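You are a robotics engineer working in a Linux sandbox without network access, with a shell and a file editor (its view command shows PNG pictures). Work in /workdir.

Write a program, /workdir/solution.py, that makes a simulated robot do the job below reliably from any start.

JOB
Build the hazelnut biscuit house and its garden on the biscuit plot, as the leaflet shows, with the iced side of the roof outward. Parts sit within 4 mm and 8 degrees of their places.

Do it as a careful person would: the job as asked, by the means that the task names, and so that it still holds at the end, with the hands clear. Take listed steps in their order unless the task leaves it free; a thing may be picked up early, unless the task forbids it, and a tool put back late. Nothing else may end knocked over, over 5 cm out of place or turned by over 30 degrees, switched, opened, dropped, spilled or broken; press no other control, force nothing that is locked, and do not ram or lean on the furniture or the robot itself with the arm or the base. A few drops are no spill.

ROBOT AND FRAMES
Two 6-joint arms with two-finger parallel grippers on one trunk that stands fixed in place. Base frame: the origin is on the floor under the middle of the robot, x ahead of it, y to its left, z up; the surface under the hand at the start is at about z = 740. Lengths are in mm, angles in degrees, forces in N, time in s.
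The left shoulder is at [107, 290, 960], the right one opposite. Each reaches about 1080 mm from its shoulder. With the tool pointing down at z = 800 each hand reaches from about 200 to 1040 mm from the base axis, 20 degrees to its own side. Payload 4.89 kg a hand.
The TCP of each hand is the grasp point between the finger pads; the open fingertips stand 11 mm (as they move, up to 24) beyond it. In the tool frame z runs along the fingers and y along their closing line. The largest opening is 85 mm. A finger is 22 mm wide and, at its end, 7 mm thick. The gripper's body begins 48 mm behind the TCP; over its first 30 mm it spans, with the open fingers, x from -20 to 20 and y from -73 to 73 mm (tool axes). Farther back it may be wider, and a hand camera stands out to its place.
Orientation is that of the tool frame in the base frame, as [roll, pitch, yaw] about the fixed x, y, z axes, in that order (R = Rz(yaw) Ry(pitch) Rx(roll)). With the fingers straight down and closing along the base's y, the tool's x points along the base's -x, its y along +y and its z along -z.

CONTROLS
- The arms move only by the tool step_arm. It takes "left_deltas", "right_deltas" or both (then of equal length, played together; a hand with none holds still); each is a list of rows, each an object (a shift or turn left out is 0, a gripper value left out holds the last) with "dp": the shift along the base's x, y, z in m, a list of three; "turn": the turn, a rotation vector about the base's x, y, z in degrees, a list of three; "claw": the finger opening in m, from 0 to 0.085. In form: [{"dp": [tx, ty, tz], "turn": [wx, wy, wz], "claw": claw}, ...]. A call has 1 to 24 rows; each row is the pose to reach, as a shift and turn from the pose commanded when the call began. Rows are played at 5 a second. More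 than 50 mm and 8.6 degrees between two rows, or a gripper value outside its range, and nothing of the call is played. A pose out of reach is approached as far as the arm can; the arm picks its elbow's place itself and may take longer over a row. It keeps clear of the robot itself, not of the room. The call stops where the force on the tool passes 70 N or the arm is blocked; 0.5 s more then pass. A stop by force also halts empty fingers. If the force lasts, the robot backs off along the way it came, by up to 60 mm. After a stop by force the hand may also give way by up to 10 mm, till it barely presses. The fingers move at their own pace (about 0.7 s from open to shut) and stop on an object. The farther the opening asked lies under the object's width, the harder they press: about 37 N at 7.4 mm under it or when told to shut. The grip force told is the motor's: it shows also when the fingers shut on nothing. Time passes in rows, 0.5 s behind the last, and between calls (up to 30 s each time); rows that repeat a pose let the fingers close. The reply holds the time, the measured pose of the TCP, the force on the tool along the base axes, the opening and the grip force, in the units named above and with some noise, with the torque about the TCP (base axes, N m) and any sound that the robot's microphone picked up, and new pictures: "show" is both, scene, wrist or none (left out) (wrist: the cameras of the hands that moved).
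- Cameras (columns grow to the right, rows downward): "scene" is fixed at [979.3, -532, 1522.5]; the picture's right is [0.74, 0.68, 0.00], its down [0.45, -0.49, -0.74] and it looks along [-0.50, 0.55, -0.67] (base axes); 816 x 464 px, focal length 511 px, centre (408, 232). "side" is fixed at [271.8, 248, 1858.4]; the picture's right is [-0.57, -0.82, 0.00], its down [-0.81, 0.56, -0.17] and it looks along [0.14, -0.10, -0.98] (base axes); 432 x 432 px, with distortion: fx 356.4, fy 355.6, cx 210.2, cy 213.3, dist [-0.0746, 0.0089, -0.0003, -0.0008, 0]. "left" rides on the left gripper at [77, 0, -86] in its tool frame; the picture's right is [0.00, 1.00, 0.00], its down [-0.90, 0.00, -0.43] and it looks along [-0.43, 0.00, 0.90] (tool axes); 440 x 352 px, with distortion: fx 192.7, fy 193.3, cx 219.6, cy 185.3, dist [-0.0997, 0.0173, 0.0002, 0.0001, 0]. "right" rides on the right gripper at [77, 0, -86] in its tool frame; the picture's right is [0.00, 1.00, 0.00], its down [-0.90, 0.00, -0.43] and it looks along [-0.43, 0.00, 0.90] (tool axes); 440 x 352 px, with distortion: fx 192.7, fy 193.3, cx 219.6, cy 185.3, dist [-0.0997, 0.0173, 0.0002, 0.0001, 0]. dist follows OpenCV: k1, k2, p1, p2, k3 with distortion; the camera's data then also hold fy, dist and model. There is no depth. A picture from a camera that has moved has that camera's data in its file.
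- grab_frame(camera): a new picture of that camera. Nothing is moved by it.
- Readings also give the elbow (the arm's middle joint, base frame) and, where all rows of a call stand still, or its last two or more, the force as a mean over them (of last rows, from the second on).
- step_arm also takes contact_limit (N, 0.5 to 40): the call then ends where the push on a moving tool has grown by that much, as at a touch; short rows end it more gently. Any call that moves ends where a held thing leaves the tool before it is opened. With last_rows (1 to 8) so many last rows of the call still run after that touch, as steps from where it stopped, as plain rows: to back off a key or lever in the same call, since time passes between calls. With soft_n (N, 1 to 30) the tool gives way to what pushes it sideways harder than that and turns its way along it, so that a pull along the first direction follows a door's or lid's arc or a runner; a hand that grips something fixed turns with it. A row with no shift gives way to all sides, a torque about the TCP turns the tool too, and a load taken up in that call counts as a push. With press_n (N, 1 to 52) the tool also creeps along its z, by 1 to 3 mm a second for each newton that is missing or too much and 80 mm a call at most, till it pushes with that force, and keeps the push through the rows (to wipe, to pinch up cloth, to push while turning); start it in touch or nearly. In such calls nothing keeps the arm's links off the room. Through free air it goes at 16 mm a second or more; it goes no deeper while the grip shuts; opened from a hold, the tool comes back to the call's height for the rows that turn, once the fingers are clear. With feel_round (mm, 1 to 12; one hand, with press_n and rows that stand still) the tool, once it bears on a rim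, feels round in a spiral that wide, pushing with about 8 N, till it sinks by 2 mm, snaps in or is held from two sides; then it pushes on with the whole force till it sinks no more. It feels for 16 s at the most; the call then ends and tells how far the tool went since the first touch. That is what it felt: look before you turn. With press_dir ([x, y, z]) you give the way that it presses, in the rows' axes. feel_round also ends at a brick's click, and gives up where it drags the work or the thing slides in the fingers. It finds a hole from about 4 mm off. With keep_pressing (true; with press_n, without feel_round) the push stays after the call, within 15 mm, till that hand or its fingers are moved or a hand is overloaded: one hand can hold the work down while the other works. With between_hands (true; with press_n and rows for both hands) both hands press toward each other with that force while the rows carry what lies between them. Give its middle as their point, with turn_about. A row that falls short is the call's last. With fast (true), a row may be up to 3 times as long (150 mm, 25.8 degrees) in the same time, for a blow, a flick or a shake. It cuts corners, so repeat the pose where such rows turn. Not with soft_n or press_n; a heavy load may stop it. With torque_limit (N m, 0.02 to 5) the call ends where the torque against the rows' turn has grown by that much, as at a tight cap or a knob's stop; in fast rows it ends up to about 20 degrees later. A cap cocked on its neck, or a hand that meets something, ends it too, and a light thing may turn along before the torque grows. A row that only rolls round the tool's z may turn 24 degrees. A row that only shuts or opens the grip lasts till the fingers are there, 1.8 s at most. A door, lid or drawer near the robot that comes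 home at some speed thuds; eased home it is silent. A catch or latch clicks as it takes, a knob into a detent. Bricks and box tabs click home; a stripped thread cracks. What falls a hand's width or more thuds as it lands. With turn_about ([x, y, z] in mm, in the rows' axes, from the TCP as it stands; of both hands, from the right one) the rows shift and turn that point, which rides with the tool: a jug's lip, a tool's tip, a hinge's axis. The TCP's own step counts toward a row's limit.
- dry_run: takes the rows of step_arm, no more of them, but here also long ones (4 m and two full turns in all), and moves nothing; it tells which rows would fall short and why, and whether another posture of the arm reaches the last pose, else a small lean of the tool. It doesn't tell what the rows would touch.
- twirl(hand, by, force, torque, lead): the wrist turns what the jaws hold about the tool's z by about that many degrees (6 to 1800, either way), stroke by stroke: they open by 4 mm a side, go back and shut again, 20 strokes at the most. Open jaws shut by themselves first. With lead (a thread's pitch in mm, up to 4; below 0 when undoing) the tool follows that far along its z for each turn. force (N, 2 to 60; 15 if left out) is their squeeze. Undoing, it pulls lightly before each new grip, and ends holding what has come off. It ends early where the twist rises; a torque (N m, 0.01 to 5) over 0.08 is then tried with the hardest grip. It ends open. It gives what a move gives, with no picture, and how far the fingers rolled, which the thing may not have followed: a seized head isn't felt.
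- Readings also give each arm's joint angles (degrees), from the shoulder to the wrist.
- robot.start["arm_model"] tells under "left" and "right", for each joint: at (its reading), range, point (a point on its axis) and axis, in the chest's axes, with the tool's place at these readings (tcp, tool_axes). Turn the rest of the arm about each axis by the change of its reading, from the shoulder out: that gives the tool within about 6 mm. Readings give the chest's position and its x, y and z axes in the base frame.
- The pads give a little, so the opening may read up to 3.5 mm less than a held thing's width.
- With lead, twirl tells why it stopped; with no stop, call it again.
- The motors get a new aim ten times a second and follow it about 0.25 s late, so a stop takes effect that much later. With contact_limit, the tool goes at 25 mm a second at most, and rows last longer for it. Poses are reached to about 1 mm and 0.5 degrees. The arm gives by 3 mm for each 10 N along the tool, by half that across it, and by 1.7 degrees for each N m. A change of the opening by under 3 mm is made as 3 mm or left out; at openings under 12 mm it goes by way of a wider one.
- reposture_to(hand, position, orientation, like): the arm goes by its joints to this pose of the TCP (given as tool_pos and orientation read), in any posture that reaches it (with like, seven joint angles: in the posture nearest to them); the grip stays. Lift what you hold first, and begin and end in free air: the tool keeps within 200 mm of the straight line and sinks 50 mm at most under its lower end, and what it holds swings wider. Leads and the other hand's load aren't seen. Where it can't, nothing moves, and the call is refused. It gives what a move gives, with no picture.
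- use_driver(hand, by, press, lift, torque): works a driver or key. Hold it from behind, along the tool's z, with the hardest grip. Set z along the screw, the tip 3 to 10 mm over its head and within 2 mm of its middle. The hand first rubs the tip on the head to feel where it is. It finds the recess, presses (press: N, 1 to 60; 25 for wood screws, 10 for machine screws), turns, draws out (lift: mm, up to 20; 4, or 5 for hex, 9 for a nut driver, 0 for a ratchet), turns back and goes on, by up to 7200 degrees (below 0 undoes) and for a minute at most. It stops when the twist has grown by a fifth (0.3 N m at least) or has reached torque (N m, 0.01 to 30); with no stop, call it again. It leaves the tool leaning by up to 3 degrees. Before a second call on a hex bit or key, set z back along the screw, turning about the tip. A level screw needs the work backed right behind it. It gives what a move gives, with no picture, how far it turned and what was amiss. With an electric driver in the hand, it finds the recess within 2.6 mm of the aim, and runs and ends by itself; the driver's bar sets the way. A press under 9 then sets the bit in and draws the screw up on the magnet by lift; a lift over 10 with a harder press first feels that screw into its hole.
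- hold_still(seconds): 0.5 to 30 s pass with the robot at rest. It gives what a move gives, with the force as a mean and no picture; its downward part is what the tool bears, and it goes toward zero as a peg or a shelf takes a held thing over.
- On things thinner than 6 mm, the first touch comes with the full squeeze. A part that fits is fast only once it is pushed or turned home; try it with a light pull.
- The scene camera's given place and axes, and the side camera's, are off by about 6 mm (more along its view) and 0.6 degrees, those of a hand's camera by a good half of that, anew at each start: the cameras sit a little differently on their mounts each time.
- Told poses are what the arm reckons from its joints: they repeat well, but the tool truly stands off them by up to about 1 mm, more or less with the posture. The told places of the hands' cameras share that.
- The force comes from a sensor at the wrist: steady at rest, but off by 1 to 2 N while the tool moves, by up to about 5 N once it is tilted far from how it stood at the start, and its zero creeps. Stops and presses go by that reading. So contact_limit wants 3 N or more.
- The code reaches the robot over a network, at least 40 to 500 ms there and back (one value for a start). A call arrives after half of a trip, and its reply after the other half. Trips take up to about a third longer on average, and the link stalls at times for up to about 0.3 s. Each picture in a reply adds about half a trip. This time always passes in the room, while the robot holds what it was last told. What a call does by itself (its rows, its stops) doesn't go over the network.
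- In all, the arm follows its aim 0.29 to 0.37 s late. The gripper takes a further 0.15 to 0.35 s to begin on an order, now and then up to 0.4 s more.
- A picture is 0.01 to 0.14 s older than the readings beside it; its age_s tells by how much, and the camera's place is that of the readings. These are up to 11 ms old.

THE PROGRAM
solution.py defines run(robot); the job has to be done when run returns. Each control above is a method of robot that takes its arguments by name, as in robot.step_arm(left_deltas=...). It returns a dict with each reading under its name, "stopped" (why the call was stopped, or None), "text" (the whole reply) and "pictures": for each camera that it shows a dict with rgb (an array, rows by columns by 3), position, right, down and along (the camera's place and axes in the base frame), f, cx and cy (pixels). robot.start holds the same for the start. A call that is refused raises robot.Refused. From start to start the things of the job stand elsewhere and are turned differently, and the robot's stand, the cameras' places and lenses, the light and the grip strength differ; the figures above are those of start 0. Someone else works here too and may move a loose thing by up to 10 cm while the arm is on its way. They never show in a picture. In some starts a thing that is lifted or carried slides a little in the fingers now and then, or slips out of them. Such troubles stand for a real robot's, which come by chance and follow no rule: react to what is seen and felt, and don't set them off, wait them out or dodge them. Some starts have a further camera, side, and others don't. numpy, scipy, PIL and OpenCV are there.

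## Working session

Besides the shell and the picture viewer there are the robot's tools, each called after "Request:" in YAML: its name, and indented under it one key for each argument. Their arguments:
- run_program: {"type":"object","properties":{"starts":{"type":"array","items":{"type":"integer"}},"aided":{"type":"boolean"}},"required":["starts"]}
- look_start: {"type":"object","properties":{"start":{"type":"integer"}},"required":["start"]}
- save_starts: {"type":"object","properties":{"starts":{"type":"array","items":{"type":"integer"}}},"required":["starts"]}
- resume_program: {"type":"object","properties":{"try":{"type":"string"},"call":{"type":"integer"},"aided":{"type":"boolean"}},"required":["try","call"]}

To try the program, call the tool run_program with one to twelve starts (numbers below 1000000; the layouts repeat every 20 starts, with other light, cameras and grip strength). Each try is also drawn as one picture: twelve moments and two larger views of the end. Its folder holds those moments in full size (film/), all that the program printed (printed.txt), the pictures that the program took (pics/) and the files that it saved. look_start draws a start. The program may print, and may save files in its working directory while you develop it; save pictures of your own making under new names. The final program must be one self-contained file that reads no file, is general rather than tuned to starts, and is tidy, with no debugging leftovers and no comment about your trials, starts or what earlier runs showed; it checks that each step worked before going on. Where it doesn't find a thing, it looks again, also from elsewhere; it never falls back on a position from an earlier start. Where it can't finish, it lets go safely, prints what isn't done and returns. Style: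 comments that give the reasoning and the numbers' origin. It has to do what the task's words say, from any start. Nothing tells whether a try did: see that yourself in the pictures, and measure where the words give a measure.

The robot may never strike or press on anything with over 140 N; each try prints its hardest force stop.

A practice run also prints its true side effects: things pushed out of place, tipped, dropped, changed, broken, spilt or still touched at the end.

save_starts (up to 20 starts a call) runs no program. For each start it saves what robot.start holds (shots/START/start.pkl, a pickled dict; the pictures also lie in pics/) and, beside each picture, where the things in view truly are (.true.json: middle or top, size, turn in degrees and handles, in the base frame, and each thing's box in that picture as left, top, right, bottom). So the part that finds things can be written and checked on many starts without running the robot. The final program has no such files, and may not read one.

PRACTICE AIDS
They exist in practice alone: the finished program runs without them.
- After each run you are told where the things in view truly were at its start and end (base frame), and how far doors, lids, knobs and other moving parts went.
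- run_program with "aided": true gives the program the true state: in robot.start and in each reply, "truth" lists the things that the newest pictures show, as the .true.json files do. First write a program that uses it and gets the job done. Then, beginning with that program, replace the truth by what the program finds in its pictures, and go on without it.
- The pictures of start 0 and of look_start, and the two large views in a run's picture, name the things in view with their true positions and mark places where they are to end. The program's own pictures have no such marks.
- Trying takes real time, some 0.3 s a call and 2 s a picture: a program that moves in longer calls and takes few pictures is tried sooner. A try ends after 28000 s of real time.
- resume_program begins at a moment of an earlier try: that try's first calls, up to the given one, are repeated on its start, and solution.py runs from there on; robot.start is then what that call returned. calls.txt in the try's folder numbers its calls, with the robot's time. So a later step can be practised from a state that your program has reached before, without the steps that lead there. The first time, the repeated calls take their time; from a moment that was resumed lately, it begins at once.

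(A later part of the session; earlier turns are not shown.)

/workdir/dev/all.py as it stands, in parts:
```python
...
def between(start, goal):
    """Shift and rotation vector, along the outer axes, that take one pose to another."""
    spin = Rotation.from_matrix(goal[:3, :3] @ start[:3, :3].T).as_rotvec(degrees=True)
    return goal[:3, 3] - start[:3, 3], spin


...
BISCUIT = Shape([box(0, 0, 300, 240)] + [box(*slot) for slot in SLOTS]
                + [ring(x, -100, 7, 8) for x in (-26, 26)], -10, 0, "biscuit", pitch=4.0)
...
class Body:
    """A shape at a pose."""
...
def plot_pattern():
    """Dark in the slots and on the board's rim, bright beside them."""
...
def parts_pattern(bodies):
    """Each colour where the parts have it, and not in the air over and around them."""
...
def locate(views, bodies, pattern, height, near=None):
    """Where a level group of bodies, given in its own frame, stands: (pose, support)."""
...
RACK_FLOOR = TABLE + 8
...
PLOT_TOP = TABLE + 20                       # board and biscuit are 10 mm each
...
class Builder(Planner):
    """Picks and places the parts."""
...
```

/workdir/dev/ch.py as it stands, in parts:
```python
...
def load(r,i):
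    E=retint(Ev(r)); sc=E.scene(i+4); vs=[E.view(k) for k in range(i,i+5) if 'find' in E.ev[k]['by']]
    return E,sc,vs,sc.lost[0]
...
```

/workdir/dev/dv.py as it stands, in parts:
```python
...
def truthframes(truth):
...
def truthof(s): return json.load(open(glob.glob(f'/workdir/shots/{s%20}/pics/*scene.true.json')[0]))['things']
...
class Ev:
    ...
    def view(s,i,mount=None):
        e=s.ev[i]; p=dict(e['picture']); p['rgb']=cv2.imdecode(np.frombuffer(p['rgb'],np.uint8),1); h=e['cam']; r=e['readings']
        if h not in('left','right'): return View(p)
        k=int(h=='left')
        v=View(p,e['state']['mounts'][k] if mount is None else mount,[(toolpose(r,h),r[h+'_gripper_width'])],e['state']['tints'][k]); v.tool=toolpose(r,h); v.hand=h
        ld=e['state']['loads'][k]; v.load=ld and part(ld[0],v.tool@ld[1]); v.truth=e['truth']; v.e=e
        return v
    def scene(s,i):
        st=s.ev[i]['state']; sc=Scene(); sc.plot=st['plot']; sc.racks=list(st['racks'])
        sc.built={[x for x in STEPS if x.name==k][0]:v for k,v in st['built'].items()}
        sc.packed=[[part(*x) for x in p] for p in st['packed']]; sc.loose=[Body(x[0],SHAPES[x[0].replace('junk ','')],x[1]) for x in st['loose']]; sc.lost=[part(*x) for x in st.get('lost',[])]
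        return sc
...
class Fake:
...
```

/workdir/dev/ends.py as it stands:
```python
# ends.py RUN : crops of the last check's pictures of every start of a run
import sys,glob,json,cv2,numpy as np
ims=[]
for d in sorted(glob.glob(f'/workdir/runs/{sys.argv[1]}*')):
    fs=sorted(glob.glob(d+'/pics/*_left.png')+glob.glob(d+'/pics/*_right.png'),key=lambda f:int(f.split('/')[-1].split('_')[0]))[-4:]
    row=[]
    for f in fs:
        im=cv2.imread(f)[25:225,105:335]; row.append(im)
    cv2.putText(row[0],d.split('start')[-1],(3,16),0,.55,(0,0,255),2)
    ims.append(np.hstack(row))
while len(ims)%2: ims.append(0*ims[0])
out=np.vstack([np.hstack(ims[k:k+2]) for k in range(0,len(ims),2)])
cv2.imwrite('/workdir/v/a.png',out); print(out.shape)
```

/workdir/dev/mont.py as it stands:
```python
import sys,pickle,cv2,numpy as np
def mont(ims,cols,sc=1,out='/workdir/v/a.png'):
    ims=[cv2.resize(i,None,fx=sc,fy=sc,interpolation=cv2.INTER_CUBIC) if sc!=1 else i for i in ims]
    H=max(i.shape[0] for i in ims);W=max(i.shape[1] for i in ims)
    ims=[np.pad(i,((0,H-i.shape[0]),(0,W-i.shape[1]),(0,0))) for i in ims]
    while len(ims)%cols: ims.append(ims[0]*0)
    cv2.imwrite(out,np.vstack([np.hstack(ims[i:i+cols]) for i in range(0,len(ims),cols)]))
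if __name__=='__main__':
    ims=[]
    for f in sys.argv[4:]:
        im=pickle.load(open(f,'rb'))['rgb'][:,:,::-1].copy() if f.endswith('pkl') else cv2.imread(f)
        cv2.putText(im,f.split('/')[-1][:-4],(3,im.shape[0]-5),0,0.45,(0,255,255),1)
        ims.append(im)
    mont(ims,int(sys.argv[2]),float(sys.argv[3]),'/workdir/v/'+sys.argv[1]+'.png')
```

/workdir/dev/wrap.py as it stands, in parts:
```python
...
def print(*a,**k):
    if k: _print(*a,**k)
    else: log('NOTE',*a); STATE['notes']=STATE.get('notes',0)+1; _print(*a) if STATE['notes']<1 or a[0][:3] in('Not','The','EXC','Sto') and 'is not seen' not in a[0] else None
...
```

```bash
cd /workdir/dev; for s in 604 601 605; do grep -a -B4 -A2 -m1 -E "\] w [0-9.]+ 2[2-9]\." /workdir/runs/052_start$s/log.txt | sed -E 's/\[ +/[/g; s/ +/ /g; s/dp \[[^]]*\] //' | cut -c1-170; echo; done; grep -a "grip/fingers" /workdir/runs/052_start604/log.txt | sed -E 's/.*\] w //' | tr -d '\n' | cut -c1-900
```

```text
 83.7 #61 r travel/along/follow 5 -> [381.6 -380.6 853.6] [-179.8 -0.3 98.9] F [-0.2 -0.1 0.4] w 20.4 0.0 
 85.9 #62 r close_on/feel/follow 12 {'contact_limit': 4} -> [382. -381. 808.4] [179.9 0. 98.3] F [-0.1 0.3 0.9] w 20.4 0.0 
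 89.0 #63 r grip/fingers/follow 2 -> [381.9 -380.9 808.4] [179.9 0. 98.4] F [-0.6 0.1 0.8] w 7.2 0.2 
 90.5 #64 r grip/fingers/follow 2 -> [381.9 -380.9 808.4] [179.9 0. 98.4] F [-0.3 -0.2 0.7] w 14.4 0.2 
 92.0 #65 r grip/fingers/follow 2 -> [381.6 -381. 808.3] [-180. 0. 98.5] F [-1.1 -0.1 0.7] w 6.8 27.8 
 93.8 #66 r straight/along/follow 6 -> [381.8 -381.1 859.8] [179.9 0. 98.4] F [-0.1 0.3 -0.4] w 6.8 28.2 
 95.7 #68 r bring/along/follow 19 -> [587.5 -101.8 862.9] [180. 0.1 94.8] F [-0.7 0. 0.3] w 6.8 28.2 

 707.5 #464 l travel/along/follow 5 -> [423.7 335.7 819.9] [-180. -0.2 90.4] F [0.5 1.1 0.2] w 20.8 0.0 
 709.7 #465 l close_on/feel/follow 10 {'contact_limit': 4} -> [424.1 336. 786.7] [-180. -0.2 90.4] F [0.3 0.7 0.4] w 20.8 0.0 
 712.5 #466 l grip/fingers/follow 2 -> [424.1 336. 786.7] [-180. -0.2 90.4] F [0.4 0.7 0.4] w 7.0 0.1 
 714.0 #467 l grip/fingers/follow 2 -> [424.1 336. 786.7] [-180. -0.2 90.4] F [0.5 0.7 0.3] w 14.4 0.0 
 715.4 #468 l grip/fingers/follow 2 -> [424. 336. 786.8] [-180. -0.2 90.4] F [0.3 0.7 0.6] w 6.1 27.1 
 717.1 #469 l straight/along/follow 5 -> [423.8 335.8 824.5] [-180. -0.2 90.4] F [0.3 0.9 -0.7] w 6.1 26.9 
 718.9 #471 l bring/along/follow 24 -> [426. -41.9 830.4] [179.6 0.1 -5.7] F [0.1 0.3 0.1] w 6.1 27.2 

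 82.8 #61 r travel/along/follow 5 -> [520.5 -381.3 854.7] [-179.9 0. 93. ] F [-0.3 0.1 0.7] w 21.6 0.1 
 84.8 #62 r close_on/feel/follow 13 {'contact_limit': 4} -> [520.6 -381.6 808.4] [-179.9 0. 93. ] F [0.1 0. 0.7] w 21.6 0.0 
 88.0 #63 r grip/fingers/follow 2 -> [520.6 -381.6 808.4] [-179.9 0. 93. ] F [0. 0.2 0.5] w 7.2 0.0 
 89.5 #64 r grip/fingers/follow 2 -> [520.6 -381.6 808.4] [-179.9 0. 93. ] F [-0.3 -0.1 0.6] w 14.4 0.2 
 90.9 #65 r grip/fingers/follow 2 -> [520.4 -381.6 808.4] [-179.8 0. 93.1] F [-0.8 0.1 0.5] w 6.4 22.8 
 92.2 #66 r straight/along/follow 6 -> [520.5 -381.4 858.6] [-179.9 0. 93. ] F [0. 0. -0.3] w 6.4 22.4 
 94.0 #68 r bring/along/follow 21 -> [707.1 -23. 863.4] [179.6 0.2 174.4] F [-0.1 -0.4 0.1] w 6.4 22.4 

7.2 0.2  14.4 0.2  6.8 27.8  6.8 3.0  13.6 0.0  6.8 3.7  6.8 4.7  14.0 0.0  6.8 3.6  6.8 3.4  14.0 0.1  6.8 3.5  7.2 0.1  14.0 0.0  6.8 3.0  14.0 0.0  6.8 3.3  7.2 2.6  14.0 0.1  6.8 3.9  6.8 4.2  13.6 0.0  7.2 4.5  12.0 0.1  18.8 0.1  11.2 1.3  18.0 1.8  24.8 0.0  18.0 2.9  6.8 1.9  14.0 0.1  6.8 3.2  6.8 3.3  14.0 0.1  6.8 3.6  6.8 3.8  14.0 0.1  6.8 3.9  6.8 4.0  14.0 0.0  6.8 4.0  6.8 3.1  13.6 0.0  6.8 4.2  6.8 4.4  13.6 0.1  6.8 4.2  7.2 0.0  14.4 0.1  6.8 0.9  14.0 0.0  6.8 3.1  6.8 4.2  13.6 0.1  6.8 4.1  12.0 0.5  18.8 0.0  12.0 2.9  18.8 0.0  12.0 3.4  12.0 1.5  18.8 0.1  12.0 2.5  18.8 0.2  12.0 3.0  18.4 0.1  12.0 3.1  
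```

```bash
cd /workdir/dev; sed -n 1,40p parts/10_geo.py; echo ...; grep -n -h "#" parts/10_geo.py parts/50_plan.py parts/65_search.py | grep -v -- "-----" | sed -E 's/^([0-9]+):.*# /\1 # /' | cut -c1-140; cat parts/*.py | awk 'length>120' | head; python -m pyflakes all.py 2>&1 | head
```

```text
"""Builds the hazelnut biscuit house and its garden, with two arms and their hand cameras.

The program holds a model of the kit: the plot with its slots, the two racks and the parts.
Poses come from fitting the model's edges to the hand cameras' pictures, once each camera's
mount has been calibrated on the plot.  For each step of the leaflet a hand looks at the part
in its rack, pinches it lightly, carries it low, sights the plot, feels the part into its
place, lets go and looks whether it sits.  A part that falls is searched for and picked up
again; where that hold does not suit its place, the other hand takes it over.

Lengths are in mm, angles in degrees and forces in N.  Poses are 4 x 4 frames, in the robot's
base frame unless said otherwise.
"""

import collections
import functools
import itertools

import cv2
import numpy as np
from scipy.ndimage import maximum_filter
from scipy.spatial.distance import cdist
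from scipy.spatial.transform import Rotation

# ----------------------------------------------------------------------------- frames

UP = np.array([0, 0, 1.0])


def frame(position=(0, 0, 0), axes=None):
    pose = np.eye(4)
    pose[:3, 3] = position
    if axes is not None:
        pose[:3, :3] = axes
    return pose


def shift(x=0.0, y=0.0, z=0.0):
    return frame((x, y, z))


...
100 # outline in x-z, thickness along y
222 # Sizes as measured in rectified hand camera pictures.  A part's z = 0 is the level at which
223 # it stands on the biscuit (for the roof its middle, for a crown the foot's level).
244 # The plot's frame lies on its top, with the gate toward -y; slots are (x, y, size in x, size in y).
18 # maps have 400 x 600 cells, which covers the arms' reach
37 # a box 20 mm round the hand
75 # The boards' points lie too far apart to cover them.
158 # It may leave along its row in the rack, come in from any side, and turn early or late.
177 # how much wider than a part the jaws come down on it
209 # Levels of the fingertips on each part, the deepest and so the firmest first.  The pads are 38 mm
210 # long, and the tips have to stay over the racks' rails and over the parts that it is slotted onto.
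219 # the tips must stay over the roof's edges
221 # only one face is iced, so the camera's side is a choice
230 # Opposite edges, as (x, z, x, z), by which a part that lies flat can be pinched.  Gables and roofs
231 # are wider than the jaws: they are taken with a finger in the doorway, or with its corner in the
232 # window or the peg holes.  On the firs' slanting edges the 22 mm wide pads bear on the branch tips.
261 # square millimetres between the pads
288 # 1 for a gable
292 # A tilted finger dips in with a corner, 11 mm from its tip's middle, and grips some 6 mm aside.
324 # how far the jaws open to let go
353 # The order is the leaflet's.  Places follow from the plot's slots and the parts' notches; a gable's
354 # notches first meet the walls 65 mm up, a crown's meet its foot 46 mm up, and tabs are 9 mm long.
28 # The leaflet's print mimics the parts, and where it may stand a part can only lie flat.
136 # at a slant a face is all edges
161 # it is found by its edges, and the leaflet's rim would do as well
167 # it may also stand askew, with a corner in its hole
175 # An outline tells little of a slight tilt, and most fallen parts lie flat on the table, a rack or the plot.
184 # only their small ends tell where they lie lengthwise
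203 # of its many poses, the one with y upmost
209 # it leans
python3.13: No module named pyflakes
```

Request:
save_starts:
  starts: [1019,1020,1021,1022,1023,1024,1025,1026,1027,1028,1029,1030,1031,1032,1033,1034,1035,1036,1037,1038]

```text
shots/1019: start.pkl, pics/000_scene.true.json, pics/000_right.true.json, pics/000_left.true.json, pics/000_side.true.json
shots/1020: start.pkl, pics/000_scene.true.json, pics/000_right.true.json, pics/000_left.true.json, pics/000_side.true.json
shots/1021: start.pkl, pics/000_scene.true.json, pics/000_right.true.json, pics/000_left.true.json, pics/000_side.true.json
shots/1022: start.pkl, pics/000_scene.true.json, pics/000_right.true.json, pics/000_left.true.json, pics/000_side.true.json
shots/1023: start.pkl, pics/000_scene.true.json, pics/000_right.true.json, pics/000_left.true.json, pics/000_side.true.json
shots/1024: start.pkl, pics/000_scene.true.json, pics/000_right.true.json, pics/000_left.true.json, pics/000_side.true.json
shots/1025: start.pkl, pics/000_scene.true.json, pics/000_right.true.json, pics/000_left.true.json, pics/000_side.true.json
shots/1026: start.pkl, pics/000_scene.true.json, pics/000_right.true.json, pics/000_left.true.json, pics/000_side.true.json
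shots/1027: start.pkl, pics/000_scene.true.json, pics/000_right.true.json, pics/000_left.true.json, pics/000_side.true.json
shots/1028: start.pkl, pics/000_scene.true.json, pics/000_right.true.json, pics/000_left.true.json, pics/000_side.true.json
shots/1029: start.pkl, pics/000_scene.true.json, pics/000_right.true.json, pics/000_left.true.json, pics/000_side.true.json
shots/1030: start.pkl, pics/000_scene.true.json, pics/000_right.true.json, pics/000_left.true.json, pics/000_side.true.json
shots/1031: start.pkl, pics/000_scene.true.json, pics/000_right.true.json, pics/000_left.true.json, pics/000_side.true.json
shots/1032: start.pkl, pics/000_scene.true.json, pics/000_right.true.json, pics/000_left.true.json, pics/000_side.true.json
shots/1033: start.pkl, pics/000_scene.true.json, pics/000_right.true.json, pics/000_left.true.json, pics/000_side.true.json
shots/1034: start.pkl, pics/000_scene.true.json, pics/000_right.true.json, pics/000_left.true.json, pics/000_side.true.json
shots/1035: start.pkl, pics/000_scene.true.json, pics/000_right.true.json, pics/000_left.true.json, pics/000_side.true.json
shots/1036: start.pkl, pics/000_scene.true.json, pics/000_right.true.json, pics/000_left.true.json, pics/000_side.true.json
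shots/1037: start.pkl, pics/000_scene.true.json, pics/000_right.true.json, pics/000_left.true.json, pics/000_side.true.json
shots/1038: start.pkl, pics/000_scene.true.json, pics/000_right.true.json, pics/000_left.true.json, pics/000_side.true.json
```

Request:
save_starts:
  starts: [1043,1063,1083,1103,1045,1065,1085,1105,1054,1074,1094,1041,1061,1049,1069,1048,1068,1042,1062,1046]

```text
shots/1043: start.pkl, pics/000_scene.true.json, pics/000_right.true.json, pics/000_left.true.json, pics/000_side.true.json
shots/1063: start.pkl, pics/000_scene.true.json, pics/000_right.true.json, pics/000_left.true.json, pics/000_side.true.json
shots/1083: start.pkl, pics/000_scene.true.json, pics/000_right.true.json, pics/000_left.true.json, pics/000_side.true.json
shots/1103: start.pkl, pics/000_scene.true.json, pics/000_right.true.json, pics/000_left.true.json, pics/000_side.true.json
shots/1045: start.pkl, pics/000_scene.true.json, pics/000_right.true.json, pics/000_left.true.json, pics/000_side.true.json
shots/1065: start.pkl, pics/000_scene.true.json, pics/000_right.true.json, pics/000_left.true.json, pics/000_side.true.json
shots/1085: start.pkl, pics/000_scene.true.json, pics/000_right.true.json, pics/000_left.true.json, pics/000_side.true.json
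shots/1105: start.pkl, pics/000_scene.true.json, pics/000_right.true.json, pics/000_left.true.json, pics/000_side.true.json
shots/1054: start.pkl, pics/000_scene.true.json, pics/000_right.true.json, pics/000_left.true.json, pics/000_side.true.json
shots/1074: start.pkl, pics/000_scene.true.json, pics/000_right.true.json, pics/000_left.true.json, pics/000_side.true.json
shots/1094: start.pkl, pics/000_scene.true.json, pics/000_right.true.json, pics/000_left.true.json, pics/000_side.true.json
shots/1041: start.pkl, pics/000_scene.true.json, pics/000_right.true.json, pics/000_left.true.json, pics/000_side.true.json
shots/1061: start.pkl, pics/000_scene.true.json, pics/000_right.true.json, pics/000_left.true.json, pics/000_side.true.json
shots/1049: start.pkl, pics/000_scene.true.json, pics/000_right.true.json, pics/000_left.true.json, pics/000_side.true.json
shots/1069: start.pkl, pics/000_scene.true.json, pics/000_right.true.json, pics/000_left.true.json, pics/000_side.true.json
shots/1048: start.pkl, pics/000_scene.true.json, pics/000_right.true.json, pics/000_left.true.json, pics/000_side.true.json
shots/1068: start.pkl, pics/000_scene.true.json, pics/000_right.true.json, pics/000_left.true.json, pics/000_side.true.json
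shots/1042: start.pkl, pics/000_scene.true.json, pics/000_right.true.json, pics/000_left.true.json, pics/000_side.true.json
shots/1062: start.pkl, pics/000_scene.true.json, pics/000_right.true.json, pics/000_left.true.json, pics/000_side.true.json
shots/1046: start.pkl, pics/000_scene.true.json, pics/000_right.true.json, pics/000_left.true.json, pics/000_side.true.json
```

```bash
cd /workdir/dev; cat > loc.py <<'E'
from dv import *
import os
from multiprocessing import Pool
def one(s):
    st=pickle.load(open(f'/workdir/shots/{s}/start.pkl','rb'))
    b=Builder(Fake(st))
    views=[h.view(st['pictures'][h.side]) for h in b.hands]
    P,A,B=truthframes(truthof(s)); out=[]
    def err(p,T):
        d,w=between(T,p); return round(np.linalg.norm(d[:2])),round(w[2])
    p,su=locate(views,[Body("plot",BISCUIT,np.eye(4))],plot_pattern(),PLOT_TOP); out.append((*err(p,P),round(float(su),2)))
    for parts,T in zip(b.scene.packed,(A,B)):
        p,su=locate(views,parts,parts_pattern(parts),RACK_FLOOR); out.append((*err(p,T),round(float(su),2)))
    return s,out
if __name__=='__main__':
    ss=sorted(int(s) for s in os.listdir('/workdir/shots') if int(s)>=int(sys.argv[1]))
    with Pool(2) as p: R=p.map(one,ss)
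    print(len(R))
    for s,o in R:
        if any(d>10 or abs(w)>2 or su<.4 for d,w,su in o): print(s,o)
E
./py loc.py 1019
```

```text
40
1034 [(4, 0, 0.8), (7, 0, 0.68), (1, 1, 0.37)]
1041 [(6, 0, 0.81), (7, 0, 0.36), (3, 0, 0.63)]
1062 [(7, 0, 0.7), (5, 0, 0.68), (10, -3, 0.38)]
1074 [(11, 0, 0.77), (10, 0, 0.68), (4, 1, 0.68)]
```

Request:
run_program:
  starts: [523,612,613,614,615,616,617,618,619,633,637,638]

```text
start 523: the program ran to its end; ended at 919 s after 591 calls; force stops 0; side effects: none; picture: runs/055_start523/film.png
truly, at the start (base frame, mm): biscuit plot middle [515.0, -68.0, 750.0], turned -97.0 degrees; biscuit wall middle [370.0, -409.0, 785.0], turned -82.0 degrees; window gable middle [623.0, -375.0, 808.0], turned -82.0 degrees; roof panel middle [521.0, -389.0, 796.0], turned 74.0 degrees; fir tree foot middle [575.0, 285.0, 775.0], turned -90.0 degrees; fir tree crown middle [626.0, 285.0, 786.0], turned -90.0 degrees; gate post middle [422.0, 315.0, 776.0], turned -90.0 degrees; biscuit wall middle [420.0, -402.0, 785.0], turned -82.0 degrees; doorway gable middle [572.0, -382.0, 808.0], turned -82.0 degrees; roof panel middle [471.0, -395.0, 796.0], turned 74.0 degrees; fir tree foot middle [575.0, 185.0, 775.0], turned -90.0 degrees; fir tree crown middle [626.0, 185.0, 786.0], turned -90.0 degrees; gate post middle [371.0, 315.0, 776.0], turned -90.0 degrees; biscuit fence middle [524.0, 285.0, 768.0], turned -90.0 degrees; biscuit fence middle [524.0, 185.0, 768.0], turned -90.0 degrees; biscuit fence middle [473.0, 285.0, 768.0], turned -90.0 degrees
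truly, at the end (base frame, mm): biscuit plot middle [515.0, -68.0, 750.0], turned -97.0 degrees; biscuit wall middle [537.0, -21.0, 788.0], turned -7.0 degrees; window gable middle [576.0, -74.0, 820.0], turned -97.0 degrees; roof panel middle [536.0, -30.0, 847.0], turned -97.0 degrees; fir tree foot middle [588.0, 36.0, 779.0], turned -97.0 degrees; fir tree crown middle [588.0, 37.0, 798.0], turned -7.0 degrees; gate post middle [419.0, -30.0, 778.0], turned -142.0 degrees; biscuit wall middle [525.0, -117.0, 788.0], turned -7.0 degrees; doorway gable middle [485.0, -62.0, 820.0], turned -97.0 degrees; roof panel middle [526.0, -106.0, 847.0], turned 83.0 degrees; fir tree foot middle [561.0, -186.0, 779.0], turned -97.0 degrees; fir tree crown middle [560.0, -187.0, 798.0], turned -7.0 degrees; gate post middle [413.0, -81.0, 778.0], turned -142.0 degrees; biscuit fence middle [426.0, 29.0, 771.0], turned -97.0 degrees; biscuit fence middle [406.0, -140.0, 771.0], turned -97.0 degrees; biscuit fence middle [496.0, 68.0, 771.0], turned -7.0 degrees
The house and its garden are built.

start 612: the program ran to its end; ended at 991 s after 643 calls; force stops 0; side effects: none; picture: runs/055_start612/film.png
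truly, at the start (base frame, mm): biscuit plot middle [667.0, -44.0, 750.0], turned 177.0 degrees; biscuit wall middle [518.0, -385.0, 785.0], turned -87.0 degrees; window gable middle [772.0, -370.0, 808.0], turned -87.0 degrees; roof panel middle [671.0, -376.0, 796.0], turned 70.0 degrees; fir tree foot middle [725.0, 285.0, 775.0], turned -90.0 degrees; fir tree crown middle [776.0, 285.0, 786.0], turned -90.0 degrees; gate post middle [572.0, 315.0, 776.0], turned -90.0 degrees; biscuit wall middle [569.0, -382.0, 785.0], turned -87.0 degrees; doorway gable middle [721.0, -373.0, 808.0], turned -87.0 degrees; roof panel middle [620.0, -379.0, 796.0], turned 70.0 degrees; fir tree foot middle [725.0, 185.0, 775.0], turned -90.0 degrees; fir tree crown middle [776.0, 185.0, 786.0], turned -90.0 degrees; gate post middle [521.0, 315.0, 776.0], turned -90.0 degrees; biscuit fence middle [674.0, 285.0, 768.0], turned -90.0 degrees; biscuit fence middle [674.0, 185.0, 768.0], turned -90.0 degrees; biscuit fence middle [623.0, 285.0, 768.0], turned -90.0 degrees
truly, at the end (base frame, mm): biscuit plot middle [667.0, -44.0, 750.0], turned 177.0 degrees; biscuit wall middle [714.0, -61.0, 788.0], turned -93.0 degrees; window gable middle [664.0, -104.0, 820.0], turned -3.0 degrees; roof panel middle [705.0, -60.0, 847.0], turned 177.0 degrees; fir tree foot middle [776.0, -109.0, 779.0], turned -3.0 degrees; fir tree crown middle [776.0, -109.0, 798.0], turned -93.0 degrees; gate post middle [698.0, 55.0, 778.0], turned -93.0 degrees; biscuit wall middle [618.0, -56.0, 788.0], turned -93.0 degrees; doorway gable middle [669.0, -12.0, 820.0], turned -3.0 degrees; roof panel middle [628.0, -57.0, 847.0], turned -4.0 degrees; fir tree foot middle [553.0, -98.0, 779.0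], turned 177.0 degrees; fir tree crown middle [553.0, -98.0, 798.0], turned -93.0 degrees; gate post middle [647.0, 57.0, 778.0], turned -93.0 degrees; biscuit fence middle [801.0, -16.0, 771.0], turned -93.0 degrees; biscuit fence middle [757.0, 52.0, 771.0], turned -3.0 degrees; biscuit fence middle [538.0, -2.0, 771.0], turned -93.0 degrees
The house and its garden are built.

start 613: the program ran to its end; ended at 1403 s after 852 calls; force stops 0; side effects: none; picture: runs/055_start613/film.png
truly, at the start (base frame, mm): biscuit plot middle [613.0, -87.0, 750.0], turned -89.0 degrees; biscuit wall middle [471.0, -348.0, 785.0], turned -90.0 degrees; window gable middle [726.0, -348.0, 808.0], turned -90.0 degrees; roof panel middle [624.0, -348.0, 796.0], turned 67.0 degrees; fir tree foot middle [673.0, 283.0, 775.0], turned -88.0 degrees; fir tree crown middle [724.0, 285.0, 786.0], turned -88.0 degrees; gate post middle [519.0, 308.0, 776.0], turned -88.0 degrees; biscuit wall middle [522.0, -348.0, 785.0], turned -90.0 degrees; doorway gable middle [675.0, -348.0, 808.0], turned -90.0 degrees; roof panel middle [573.0, -348.0, 796.0], turned 67.0 degrees; fir tree foot middle [677.0, 183.0, 775.0], turned -88.0 degrees; fir tree crown middle [728.0, 185.0, 786.0], turned -88.0 degrees; gate post middle [468.0, 306.0, 776.0], turned -88.0 degrees; biscuit fence middle [622.0, 282.0, 768.0], turned -88.0 degrees; biscuit fence middle [626.0, 182.0, 768.0], turned -88.0 degrees; biscuit fence middle [571.0, 280.0, 768.0], turned -88.0 degrees
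truly, at the end (base frame, mm): biscuit plot middle [613.0, -87.0, 750.0], turned -89.0 degrees; biscuit wall middle [628.0, -39.0, 788.0], turned -179.0 degrees; window gable middle [675.0, -85.0, 820.0], turned -89.0 degrees; roof panel middle [629.0, -48.0, 846.0], turned -89.0 degrees; fir tree foot middle [671.0, 27.0, 779.0], turned -89.0 degrees; fir tree crown middle [672.0, 27.0, 798.0], turned 1.0 degrees; gate post middle [513.0, -63.0, 778.0], turned -134.0 degrees; biscuit wall middle [630.0, -135.0, 788.0], turned -179.0 degrees; doorway gable middle [583.0, -87.0, 820.0], turned -89.0 degrees; roof panel middle [629.0, -124.0, 847.0], turned 91.0 degrees; fir tree foot middle [676.0, -197.0, 779.0], turned -89.0 degrees; fir tree crown middle [676.0, -197.0, 798.0], turned 1.0 degrees; gate post middle [514.0, -114.0, 778.0], turned -134.0 degrees; biscuit fence middle [512.0, -5.0, 771.0], turned -89.0 degrees; biscuit fence middle [514.0, -174.0, 771.0], turned -89.0 degrees; biscuit fence middle [580.0, -220.0, 771.0], turned -179.0 degrees
The house and its garden are built.

start 614: the program ran to its end; ended at 891 s after 579 calls; force stops 0; side effects: none; picture: runs/055_start614/film.png
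truly, at the start (base frame, mm): biscuit plot middle [548.0, 77.0, 750.0], turned -93.0 degrees; biscuit wall middle [430.0, -212.0, 785.0], turned -89.0 degrees; window gable middle [685.0, -208.0, 808.0], turned -89.0 degrees; roof panel middle [583.0, -210.0, 796.0], turned 68.0 degrees; fir tree foot middle [625.0, 431.0, 775.0], turned -89.0 degrees; fir tree crown middle [676.0, 431.0, 786.0], turned -89.0 degrees; gate post middle [472.0, 459.0, 776.0], turned -89.0 degrees; biscuit wall middle [481.0, -211.0, 785.0], turned -89.0 degrees; doorway gable middle [634.0, -209.0, 808.0], turned -89.0 degrees; roof panel middle [532.0, -210.0, 796.0], turned 68.0 degrees; fir tree foot middle [627.0, 331.0, 775.0], turned -89.0 degrees; fir tree crown middle [678.0, 331.0, 786.0], turned -89.0 degrees; gate post middle [421.0, 458.0, 776.0], turned -89.0 degrees; biscuit fence middle [574.0, 430.0, 768.0], turned -89.0 degrees; biscuit fence middle [576.0, 330.0, 768.0], turned -89.0 degrees; biscuit fence middle [523.0, 429.0, 768.0], turned -89.0 degrees
truly, at the end (base frame, mm): biscuit plot middle [548.0, 77.0, 750.0], turned -93.0 degrees; biscuit wall middle [566.0, 124.0, 788.0], turned -4.0 degrees; window gable middle [609.0, 74.0, 820.0], turned -94.0 degrees; roof panel middle [565.0, 115.0, 847.0], turned -94.0 degrees; fir tree crown middle [613.0, 185.0, 798.0], turned -4.0 degrees; gate post middle [450.0, 108.0, 778.0], turned -94.0 degrees; biscuit wall middle [560.0, 28.0, 788.0], turned -4.0 degrees; doorway gable middle [517.0, 80.0, 820.0], turned -94.0 degrees; roof panel middle [562.0, 39.0, 847.0], turned 86.0 degrees; fir tree foot middle [601.0, -39.0, 779.0], turned -93.0 degrees; fir tree crown middle [601.0, -39.0, 798.0], turned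 -3.0 degrees; gate post middle [446.0, 56.0, 778.0], turned -93.0 degrees; biscuit fence middle [453.0, 167.0, 771.0], turned -93.0 degrees; biscuit fence middle [443.0, -3.0, 771.0], turned -94.0 degrees; biscuit fence middle [520.0, 211.0, 771.0], turned -3.0 degrees; biscuit fence middle [506.0, -54.0, 771.0], turned 177.0 degrees
The house and its garden are built.

start 615: the program ran to its end; ended at 1081 s after 680 calls; force stops 0; side effects: none; picture: runs/055_start615/film.png
truly, at the start (base frame, mm): biscuit plot middle [487.0, -57.0, 750.0], turned -93.0 degrees; biscuit wall middle [385.0, -404.0, 785.0], turned -75.0 degrees; window gable middle [632.0, -340.0, 808.0], turned -75.0 degrees; roof panel middle [533.0, -366.0, 796.0], turned 81.0 degrees; fir tree foot middle [575.0, 285.0, 775.0], turned -90.0 degrees; fir tree crown middle [626.0, 285.0, 786.0], turned -90.0 degrees; gate post middle [422.0, 315.0, 776.0], turned -90.0 degrees; biscuit wall middle [434.0, -391.0, 785.0], turned -75.0 degrees; doorway gable middle [582.0, -353.0, 808.0], turned -75.0 degrees; roof panel middle [484.0, -378.0, 796.0], turned 81.0 degrees; fir tree foot middle [575.0, 185.0, 775.0], turned -90.0 degrees; fir tree crown middle [626.0, 185.0, 786.0], turned -90.0 degrees; gate post middle [371.0, 315.0, 776.0], turned -90.0 degrees; biscuit fence middle [524.0, 285.0, 768.0], turned -90.0 degrees; biscuit fence middle [524.0, 185.0, 768.0], turned -90.0 degrees; biscuit fence middle [473.0, 285.0, 768.0], turned -90.0 degrees
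truly, at the end (base frame, mm): biscuit plot middle [487.0, -57.0, 750.0], turned -93.0 degrees; biscuit wall middle [504.0, -10.0, 788.0], turned -3.0 degrees; window gable middle [547.0, -60.0, 820.0], turned -93.0 degrees; roof panel middle [500.0, -95.0, 847.0], turned 87.0 degrees; fir tree foot middle [553.0, 52.0, 779.0], turned -93.0 degrees; fir tree crown middle [553.0, 53.0, 798.0], turned -3.0 degrees; gate post middle [386.0, -79.0, 778.0], turned -138.0 degrees; biscuit wall middle [499.0, -106.0, 788.0], turned -3.0 degrees; doorway gable middle [455.0, -55.0, 820.0], turned -93.0 degrees; roof panel middle [503.0, -19.0, 847.0], turned -93.0 degrees; fir tree foot middle [542.0, -172.0, 779.0], turned -93.0 degrees; fir tree crown middle [541.0, -172.0, 798.0], turned -3.0 degrees; gate post middle [389.0, -26.0, 778.0], turned -138.0 degrees; biscuit fence middle [391.0, 32.0, 771.0], turned -93.0 degrees; biscuit fence middle [383.0, -137.0, 771.0], turned -93.0 degrees; biscuit fence middle [459.0, 77.0, 771.0], turned -3.0 degrees
The house and its garden are built.

start 616: the program ran to its end; ended at 979 s after 600 calls; force stops 0; side effects: none; picture: runs/055_start616/film.png
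truly, at the start (base frame, mm): biscuit plot middle [613.0, 38.0, 750.0], turned -86.0 degrees; biscuit wall middle [421.0, -248.0, 785.0], turned -90.0 degrees; window gable middle [676.0, -248.0, 808.0], turned -90.0 degrees; roof panel middle [574.0, -248.0, 796.0], turned 67.0 degrees; fir tree foot middle [625.0, 386.0, 775.0], turned -90.0 degrees; fir tree crown middle [676.0, 386.0, 786.0], turned -90.0 degrees; gate post middle [472.0, 415.0, 776.0], turned -90.0 degrees; biscuit wall middle [472.0, -248.0, 785.0], turned -90.0 degrees; doorway gable middle [625.0, -248.0, 808.0], turned -90.0 degrees; roof panel middle [523.0, -248.0, 796.0], turned 67.0 degrees; fir tree foot middle [626.0, 286.0, 775.0], turned -90.0 degrees; fir tree crown middle [677.0, 286.0, 786.0], turned -90.0 degrees; gate post middle [421.0, 415.0, 776.0], turned -90.0 degrees; biscuit fence middle [574.0, 386.0, 768.0], turned -90.0 degrees; biscuit fence middle [575.0, 286.0, 768.0], turned -90.0 degrees; biscuit fence middle [523.0, 385.0, 768.0], turned -90.0 degrees
truly, at the end (base frame, mm): biscuit plot middle [613.0, 38.0, 750.0], turned -86.0 degrees; biscuit wall middle [624.0, 88.0, 788.0], turned -176.0 degrees; window gable middle [673.0, 44.0, 820.0], turned -85.0 degrees; roof panel middle [625.0, 79.0, 847.0], turned -86.0 degrees; fir tree foot middle [664.0, 155.0, 779.0], turned -85.0 degrees; fir tree crown middle [664.0, 155.0, 798.0], turned -175.0 degrees; gate post middle [512.0, 57.0, 778.0], turned -176.0 degrees; biscuit wall middle [631.0, -8.0, 788.0], turned -176.0 degrees; doorway gable middle [582.0, 37.0, 820.0], turned -86.0 degrees; roof panel middle [630.0, 2.0, 847.0], turned 94.0 degrees; fir tree foot middle [682.0, -69.0, 779.0],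 turned -85.0 degrees; fir tree crown middle [681.0, -69.0, 798.0], turned -175.0 degrees; gate post middle [515.0, 5.0, 778.0], turned -176.0 degrees; biscuit fence middle [568.0, 167.0, 771.0], turned -176.0 degrees; biscuit fence middle [588.0, -97.0, 771.0], turned -175.0 degrees; biscuit fence middle [507.0, 115.0, 771.0], turned -85.0 degrees
The house and its garden are built.

start 617: the program ran to its end; ended at 1016 s after 667 calls; force stops 0; side effects: none; picture: runs/055_start617/film.png
truly, at the start (base frame, mm): biscuit plot middle [589.0, 93.0, 750.0], turned -89.0 degrees; biscuit wall middle [474.0, -192.0, 785.0], turned -92.0 degrees; window gable middle [728.0, -199.0, 808.0], turned -92.0 degrees; roof panel middle [626.0, -196.0, 796.0], turned 65.0 degrees; fir tree foot middle [675.0, 435.0, 775.0], turned -90.0 degrees; fir tree crown middle [726.0, 435.0, 786.0], turned -90.0 degrees; gate post middle [522.0, 465.0, 776.0], turned -90.0 degrees; biscuit wall middle [525.0, -193.0, 785.0], turned -92.0 degrees; doorway gable middle [677.0, -197.0, 808.0], turned -92.0 degrees; roof panel middle [575.0, -195.0, 796.0], turned 65.0 degrees; fir tree foot middle [675.0, 335.0, 775.0], turned -90.0 degrees; fir tree crown middle [726.0, 335.0, 786.0], turned -90.0 degrees; gate post middle [471.0, 465.0, 776.0], turned -90.0 degrees; biscuit fence middle [624.0, 435.0, 768.0], turned -90.0 degrees; biscuit fence middle [624.0, 335.0, 768.0], turned -90.0 degrees; biscuit fence middle [573.0, 435.0, 768.0], turned -90.0 degrees
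truly, at the end (base frame, mm): biscuit plot middle [589.0, 93.0, 750.0], turned -89.0 degrees; biscuit wall middle [603.0, 142.0, 788.0], turned -178.0 degrees; window gable middle [650.0, 96.0, 820.0], turned -88.0 degrees; roof panel middle [603.0, 133.0, 847.0], turned -88.0 degrees; fir tree foot middle [645.0, 206.0, 779.0], turned -88.0 degrees; fir tree crown middle [645.0, 206.0, 798.0], turned -178.0 degrees; gate post middle [489.0, 65.0, 778.0], turned -89.0 degrees; biscuit wall middle [605.0, 46.0, 788.0], turned -178.0 degrees; doorway gable middle [558.0, 93.0, 820.0], turned -88.0 degrees; roof panel middle [605.0, 56.0, 847.0], turned 92.0 degrees; fir tree foot middle [651.0, -17.0, 779.0], turned -88.0 degrees; fir tree crown middle [651.0, -18.0, 798.0], turned -178.0 degrees; gate post middle [488.0, 117.0, 778.0], turned -89.0 degrees; biscuit fence middle [486.0, 175.0, 771.0], turned -88.0 degrees; biscuit fence middle [490.0, 5.0, 771.0], turned -88.0 degrees; biscuit fence middle [550.0, 224.0, 771.0], turned -178.0 degrees
The house and its garden are built.

start 618: the program ran to its end; ended at 1120 s after 671 calls; force stops 0; side effects: none; picture: runs/055_start618/film.png
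truly, at the start (base frame, mm): biscuit plot middle [489.0, 23.0, 750.0], turned 88.0 degrees; biscuit wall middle [432.0, -260.0, 785.0], turned -91.0 degrees; window gable middle [687.0, -262.0, 808.0], turned -91.0 degrees; roof panel middle [585.0, -261.0, 796.0], turned 66.0 degrees; fir tree foot middle [625.0, 385.0, 775.0], turned -90.0 degrees; fir tree crown middle [676.0, 385.0, 786.0], turned -90.0 degrees; gate post middle [472.0, 415.0, 776.0], turned -90.0 degrees; biscuit wall middle [483.0, -261.0, 785.0], turned -91.0 degrees; doorway gable middle [636.0, -262.0, 808.0], turned -91.0 degrees; roof panel middle [534.0, -261.0, 796.0], turned 66.0 degrees; fir tree foot middle [625.0, 285.0, 775.0], turned -90.0 degrees; fir tree crown middle [676.0, 285.0, 786.0], turned -90.0 degrees; gate post middle [421.0, 415.0, 776.0], turned -90.0 degrees; biscuit fence middle [574.0, 385.0, 768.0], turned -90.0 degrees; biscuit fence middle [574.0, 285.0, 768.0], turned -90.0 degrees; biscuit fence middle [523.0, 385.0, 768.0], turned -90.0 degrees
truly, at the end (base frame, mm): biscuit plot middle [489.0, 23.0, 750.0], turned 88.0 degrees; biscuit wall middle [472.0, -25.0, 788.0], turned -2.0 degrees; window gable middle [427.0, 24.0, 820.0], turned -91.0 degrees; roof panel middle [474.0, 61.0, 847.0], turned -92.0 degrees; fir tree foot middle [427.0, -87.0, 779.0], turned -91.0 degrees; fir tree crown middle [426.0, -86.0, 798.0], turned 179.0 degrees; gate post middle [588.0, -6.0, 778.0], turned -91.0 degrees; biscuit wall middle [475.0, 71.0, 788.0], turned -2.0 degrees; doorway gable middle [519.0, 21.0, 820.0], turned -91.0 degrees; roof panel middle [473.0, -16.0, 847.0], turned 88.0 degrees; fir tree foot middle [432.0, 137.0, 779.0], turned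 -91.0 degrees; fir tree crown middle [432.0, 136.0, 798.0], turned -1.0 degrees; gate post middle [590.0, 47.0, 778.0], turned -91.0 degrees; biscuit fence middle [587.0, -65.0, 771.0], turned -91.0 degrees; biscuit fence middle [592.0, 105.0, 771.0], turned -91.0 degrees; biscuit fence middle [521.0, -109.0, 771.0], turned -1.0 degrees
The house and its garden are built.

start 619: the program ran to its end; ended at 1070 s after 639 calls; force stops 0; side effects: none; picture: runs/055_start619/film.png
truly, at the start (base frame, mm): biscuit plot middle [601.0, -24.0, 750.0], turned -89.0 degrees; biscuit wall middle [433.0, -372.0, 785.0], turned -73.0 degrees; window gable middle [677.0, -298.0, 808.0], turned -73.0 degrees; roof panel middle [580.0, -328.0, 796.0], turned 84.0 degrees; fir tree foot middle [625.0, 335.0, 775.0], turned -90.0 degrees; fir tree crown middle [676.0, 335.0, 786.0], turned -90.0 degrees; gate post middle [472.0, 365.0, 776.0], turned -90.0 degrees; biscuit wall middle [482.0, -357.0, 785.0], turned -73.0 degrees; doorway gable middle [629.0, -313.0, 808.0], turned -73.0 degrees; roof panel middle [531.0, -343.0, 796.0], turned 84.0 degrees; fir tree foot middle [625.0, 235.0, 775.0], turned -90.0 degrees; fir tree crown middle [676.0, 235.0, 786.0], turned -90.0 degrees; gate post middle [421.0, 365.0, 776.0], turned -90.0 degrees; biscuit fence middle [574.0, 335.0, 768.0], turned -90.0 degrees; biscuit fence middle [574.0, 235.0, 768.0], turned -90.0 degrees; biscuit fence middle [523.0, 335.0, 768.0], turned -90.0 degrees
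truly, at the end (base frame, mm): biscuit plot middle [601.0, -24.0, 750.0], turned -89.0 degrees; biscuit wall middle [615.0, 25.0, 788.0], turned 2.0 degrees; window gable middle [662.0, -21.0, 820.0], turned -89.0 degrees; roof panel middle [616.0, 16.0, 847.0], turned -88.0 degrees; fir tree foot middle [659.0, 90.0, 779.0], turned -89.0 degrees; fir tree crown middle [659.0, 90.0, 798.0], turned -179.0 degrees; gate post middle [501.0, 0.0, 778.0], turned -134.0 degrees; biscuit wall middle [617.0, -71.0, 788.0], turned 2.0 degrees; doorway gable middle [570.0, -24.0, 820.0], turned -89.0 degrees; roof panel middle [616.0, -61.0, 846.0], turned 92.0 degrees; fir tree foot middle [664.0, -134.0, 779.0], turned -89.0 degrees; fir tree crown middle [663.0, -134.0, 798.0], turned -179.0 degrees; gate post middle [502.0, -52.0, 778.0], turned -134.0 degrees; biscuit fence middle [564.0, 107.0, 771.0], turned -179.0 degrees; biscuit fence middle [569.0, -157.0, 771.0], turned -179.0 degrees; biscuit fence middle [499.0, 60.0, 771.0], turned -89.0 degrees
The house and its garden are built.

start 633: the program ran to its end; ended at 1131 s after 635 calls; force stops 0; side effects: none; picture: runs/055_start633/film.png
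truly, at the start (base frame, mm): biscuit plot middle [613.0, -87.0, 750.0], turned -89.0 degrees; biscuit wall middle [471.0, -348.0, 785.0], turned -90.0 degrees; window gable middle [726.0, -348.0, 808.0], turned -90.0 degrees; roof panel middle [624.0, -348.0, 796.0], turned 67.0 degrees; fir tree foot middle [673.0, 283.0, 775.0], turned -88.0 degrees; fir tree crown middle [724.0, 285.0, 786.0], turned -88.0 degrees; gate post middle [519.0, 308.0, 776.0], turned -88.0 degrees; biscuit wall middle [522.0, -348.0, 785.0], turned -90.0 degrees; doorway gable middle [675.0, -348.0, 808.0], turned -90.0 degrees; roof panel middle [573.0, -348.0, 796.0], turned 67.0 degrees; fir tree foot middle [677.0, 183.0, 775.0], turned -88.0 degrees; fir tree crown middle [728.0, 185.0, 786.0], turned -88.0 degrees; gate post middle [468.0, 306.0, 776.0], turned -88.0 degrees; biscuit fence middle [622.0, 282.0, 768.0], turned -88.0 degrees; biscuit fence middle [626.0, 182.0, 768.0], turned -88.0 degrees; biscuit fence middle [571.0, 280.0, 768.0], turned -88.0 degrees
truly, at the end (base frame, mm): biscuit plot middle [613.0, -87.0, 750.0], turned -89.0 degrees; biscuit wall middle [627.0, -38.0, 788.0], turned -179.0 degrees; window gable middle [674.0, -84.0, 820.0], turned -89.0 degrees; roof panel middle [627.0, -47.0, 847.0], turned -89.0 degrees; fir tree foot middle [672.0, 26.0, 779.0], turned -89.0 degrees; fir tree crown middle [672.0, 27.0, 798.0], turned 1.0 degrees; gate post middle [513.0, -62.0, 778.0], turned -134.0 degrees; biscuit wall middle [629.0, -134.0, 788.0], turned -179.0 degrees; doorway gable middle [582.0, -86.0, 820.0], turned -89.0 degrees; roof panel middle [628.0, -124.0, 847.0], turned 91.0 degrees; fir tree foot middle [676.0, -198.0,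 779.0], turned -89.0 degrees; fir tree crown middle [676.0, -197.0, 798.0], turned 1.0 degrees; gate post middle [514.0, -115.0, 778.0], turned -134.0 degrees; biscuit fence middle [512.0, -4.0, 771.0], turned -89.0 degrees; biscuit fence middle [516.0, -174.0, 771.0], turned -89.0 degrees; biscuit fence middle [580.0, -220.0, 771.0], turned -179.0 degrees
The house and its garden are built.

start 637: the program ran to its end; ended at 1361 s after 727 calls; force stops 0; side effects: none; picture: runs/055_start637/film.png
truly, at the start (base frame, mm): biscuit plot middle [589.0, 93.0, 750.0], turned -89.0 degrees; biscuit wall middle [474.0, -192.0, 785.0], turned -92.0 degrees; window gable middle [728.0, -199.0, 808.0], turned -92.0 degrees; roof panel middle [626.0, -196.0, 796.0], turned 65.0 degrees; fir tree foot middle [675.0, 435.0, 775.0], turned -90.0 degrees; fir tree crown middle [726.0, 435.0, 786.0], turned -90.0 degrees; gate post middle [522.0, 465.0, 776.0], turned -90.0 degrees; biscuit wall middle [525.0, -193.0, 785.0], turned -92.0 degrees; doorway gable middle [677.0, -197.0, 808.0], turned -92.0 degrees; roof panel middle [575.0, -195.0, 796.0], turned 65.0 degrees; fir tree foot middle [675.0, 335.0, 775.0], turned -90.0 degrees; fir tree crown middle [726.0, 335.0, 786.0], turned -90.0 degrees; gate post middle [471.0, 465.0, 776.0], turned -90.0 degrees; biscuit fence middle [624.0, 435.0, 768.0], turned -90.0 degrees; biscuit fence middle [624.0, 335.0, 768.0], turned -90.0 degrees; biscuit fence middle [573.0, 435.0, 768.0], turned -90.0 degrees
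truly, at the end (base frame, mm): biscuit plot middle [589.0, 93.0, 750.0], turned -89.0 degrees; biscuit wall middle [602.0, 142.0, 788.0], turned -179.0 degrees; window gable middle [649.0, 96.0, 820.0], turned -88.0 degrees; roof panel middle [602.0, 133.0, 846.0], turned -89.0 degrees; fir tree foot middle [646.0, 207.0, 779.0], turned -89.0 degrees; fir tree crown middle [645.0, 208.0, 798.0], turned -179.0 degrees; gate post middle [489.0, 64.0, 778.0], turned -89.0 degrees; biscuit wall middle [604.0, 46.0, 788.0], turned -179.0 degrees; doorway gable middle [556.0, 93.0, 820.0], turned -89.0 degrees; roof panel middle [603.0, 56.0, 847.0], turned 91.0 degrees; fir tree foot middle [651.0, -17.0, 779.0], turned -89.0 degrees; fir tree crown middle [650.0, -17.0, 798.0], turned -179.0 degrees; gate post middle [488.0, 116.0, 778.0], turned -88.0 degrees; biscuit fence middle [487.0, 176.0, 771.0], turned -89.0 degrees; biscuit fence middle [491.0, 6.0, 771.0], turned -89.0 degrees; biscuit fence middle [551.0, 225.0, 771.0], turned -179.0 degrees
The house and its garden are built.

start 638: the program ran to its end; ended at 1077 s after 640 calls; force stops 0; side effects: none; picture: runs/055_start638/film.png
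truly, at the start (base frame, mm): biscuit plot middle [489.0, 23.0, 750.0], turned 88.0 degrees; biscuit wall middle [432.0, -260.0, 785.0], turned -91.0 degrees; window gable middle [687.0, -262.0, 808.0], turned -91.0 degrees; roof panel middle [585.0, -261.0, 796.0], turned 66.0 degrees; fir tree foot middle [625.0, 385.0, 775.0], turned -90.0 degrees; fir tree crown middle [676.0, 385.0, 786.0], turned -90.0 degrees; gate post middle [472.0, 415.0, 776.0], turned -90.0 degrees; biscuit wall middle [483.0, -261.0, 785.0], turned -91.0 degrees; doorway gable middle [636.0, -262.0, 808.0], turned -91.0 degrees; roof panel middle [534.0, -261.0, 796.0], turned 66.0 degrees; fir tree foot middle [625.0, 285.0, 775.0], turned -90.0 degrees; fir tree crown middle [676.0, 285.0, 786.0], turned -90.0 degrees; gate post middle [421.0, 415.0, 776.0], turned -90.0 degrees; biscuit fence middle [574.0, 385.0, 768.0], turned -90.0 degrees; biscuit fence middle [574.0, 285.0, 768.0], turned -90.0 degrees; biscuit fence middle [523.0, 385.0, 768.0], turned -90.0 degrees
truly, at the end (base frame, mm): biscuit plot middle [489.0, 23.0, 750.0], turned 88.0 degrees; biscuit wall middle [474.0, -25.0, 788.0], turned -1.0 degrees; window gable middle [428.0, 24.0, 820.0], turned -92.0 degrees; roof panel middle [475.0, 61.0, 847.0], turned -92.0 degrees; fir tree foot middle [427.0, -87.0, 779.0], turned -92.0 degrees; fir tree crown middle [426.0, -87.0, 798.0], turned 178.0 degrees; gate post middle [589.0, -6.0, 778.0], turned -92.0 degrees; biscuit wall middle [476.0, 71.0, 788.0], turned -1.0 degrees; doorway gable middle [520.0, 22.0, 820.0], turned -92.0 degrees; roof panel middle [474.0, -15.0, 847.0], turned 88.0 degrees; fir tree foot middle [433.0, 137.0, 779.0], turned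 -92.0 degrees; fir tree crown middle [433.0, 136.0, 798.0], turned -2.0 degrees; gate post middle [590.0, 46.0, 778.0], turned -91.0 degrees; biscuit fence middle [587.0, -65.0, 771.0], turned -92.0 degrees; biscuit fence middle [592.0, 106.0, 771.0], turned -92.0 degrees; biscuit fence middle [528.0, 154.0, 771.0], turned -2.0 degrees
The house and its garden are built.
```

```bash
cd /workdir/dev; python notes.py '055*' | grep -v "^[0-9]* [a-z ]*:$" | grep -v "^[0-9]* right gate post: The house"; ./py ends.py 055
```

```text
055_start523
055_start612
055_start613
288 door: SLIP F49(z744 y1.0) R0 had to be slid to a better spot F59(z743 y1.0) Rl54.0/-0.5,
055_start614
055_start615
055_start616
055_start617
055_start618
260 door: The door AMISS F50(z778 y0.0)
055_start619
055_start633
055_start637
055_start638
(1200, 1840, 3)
```

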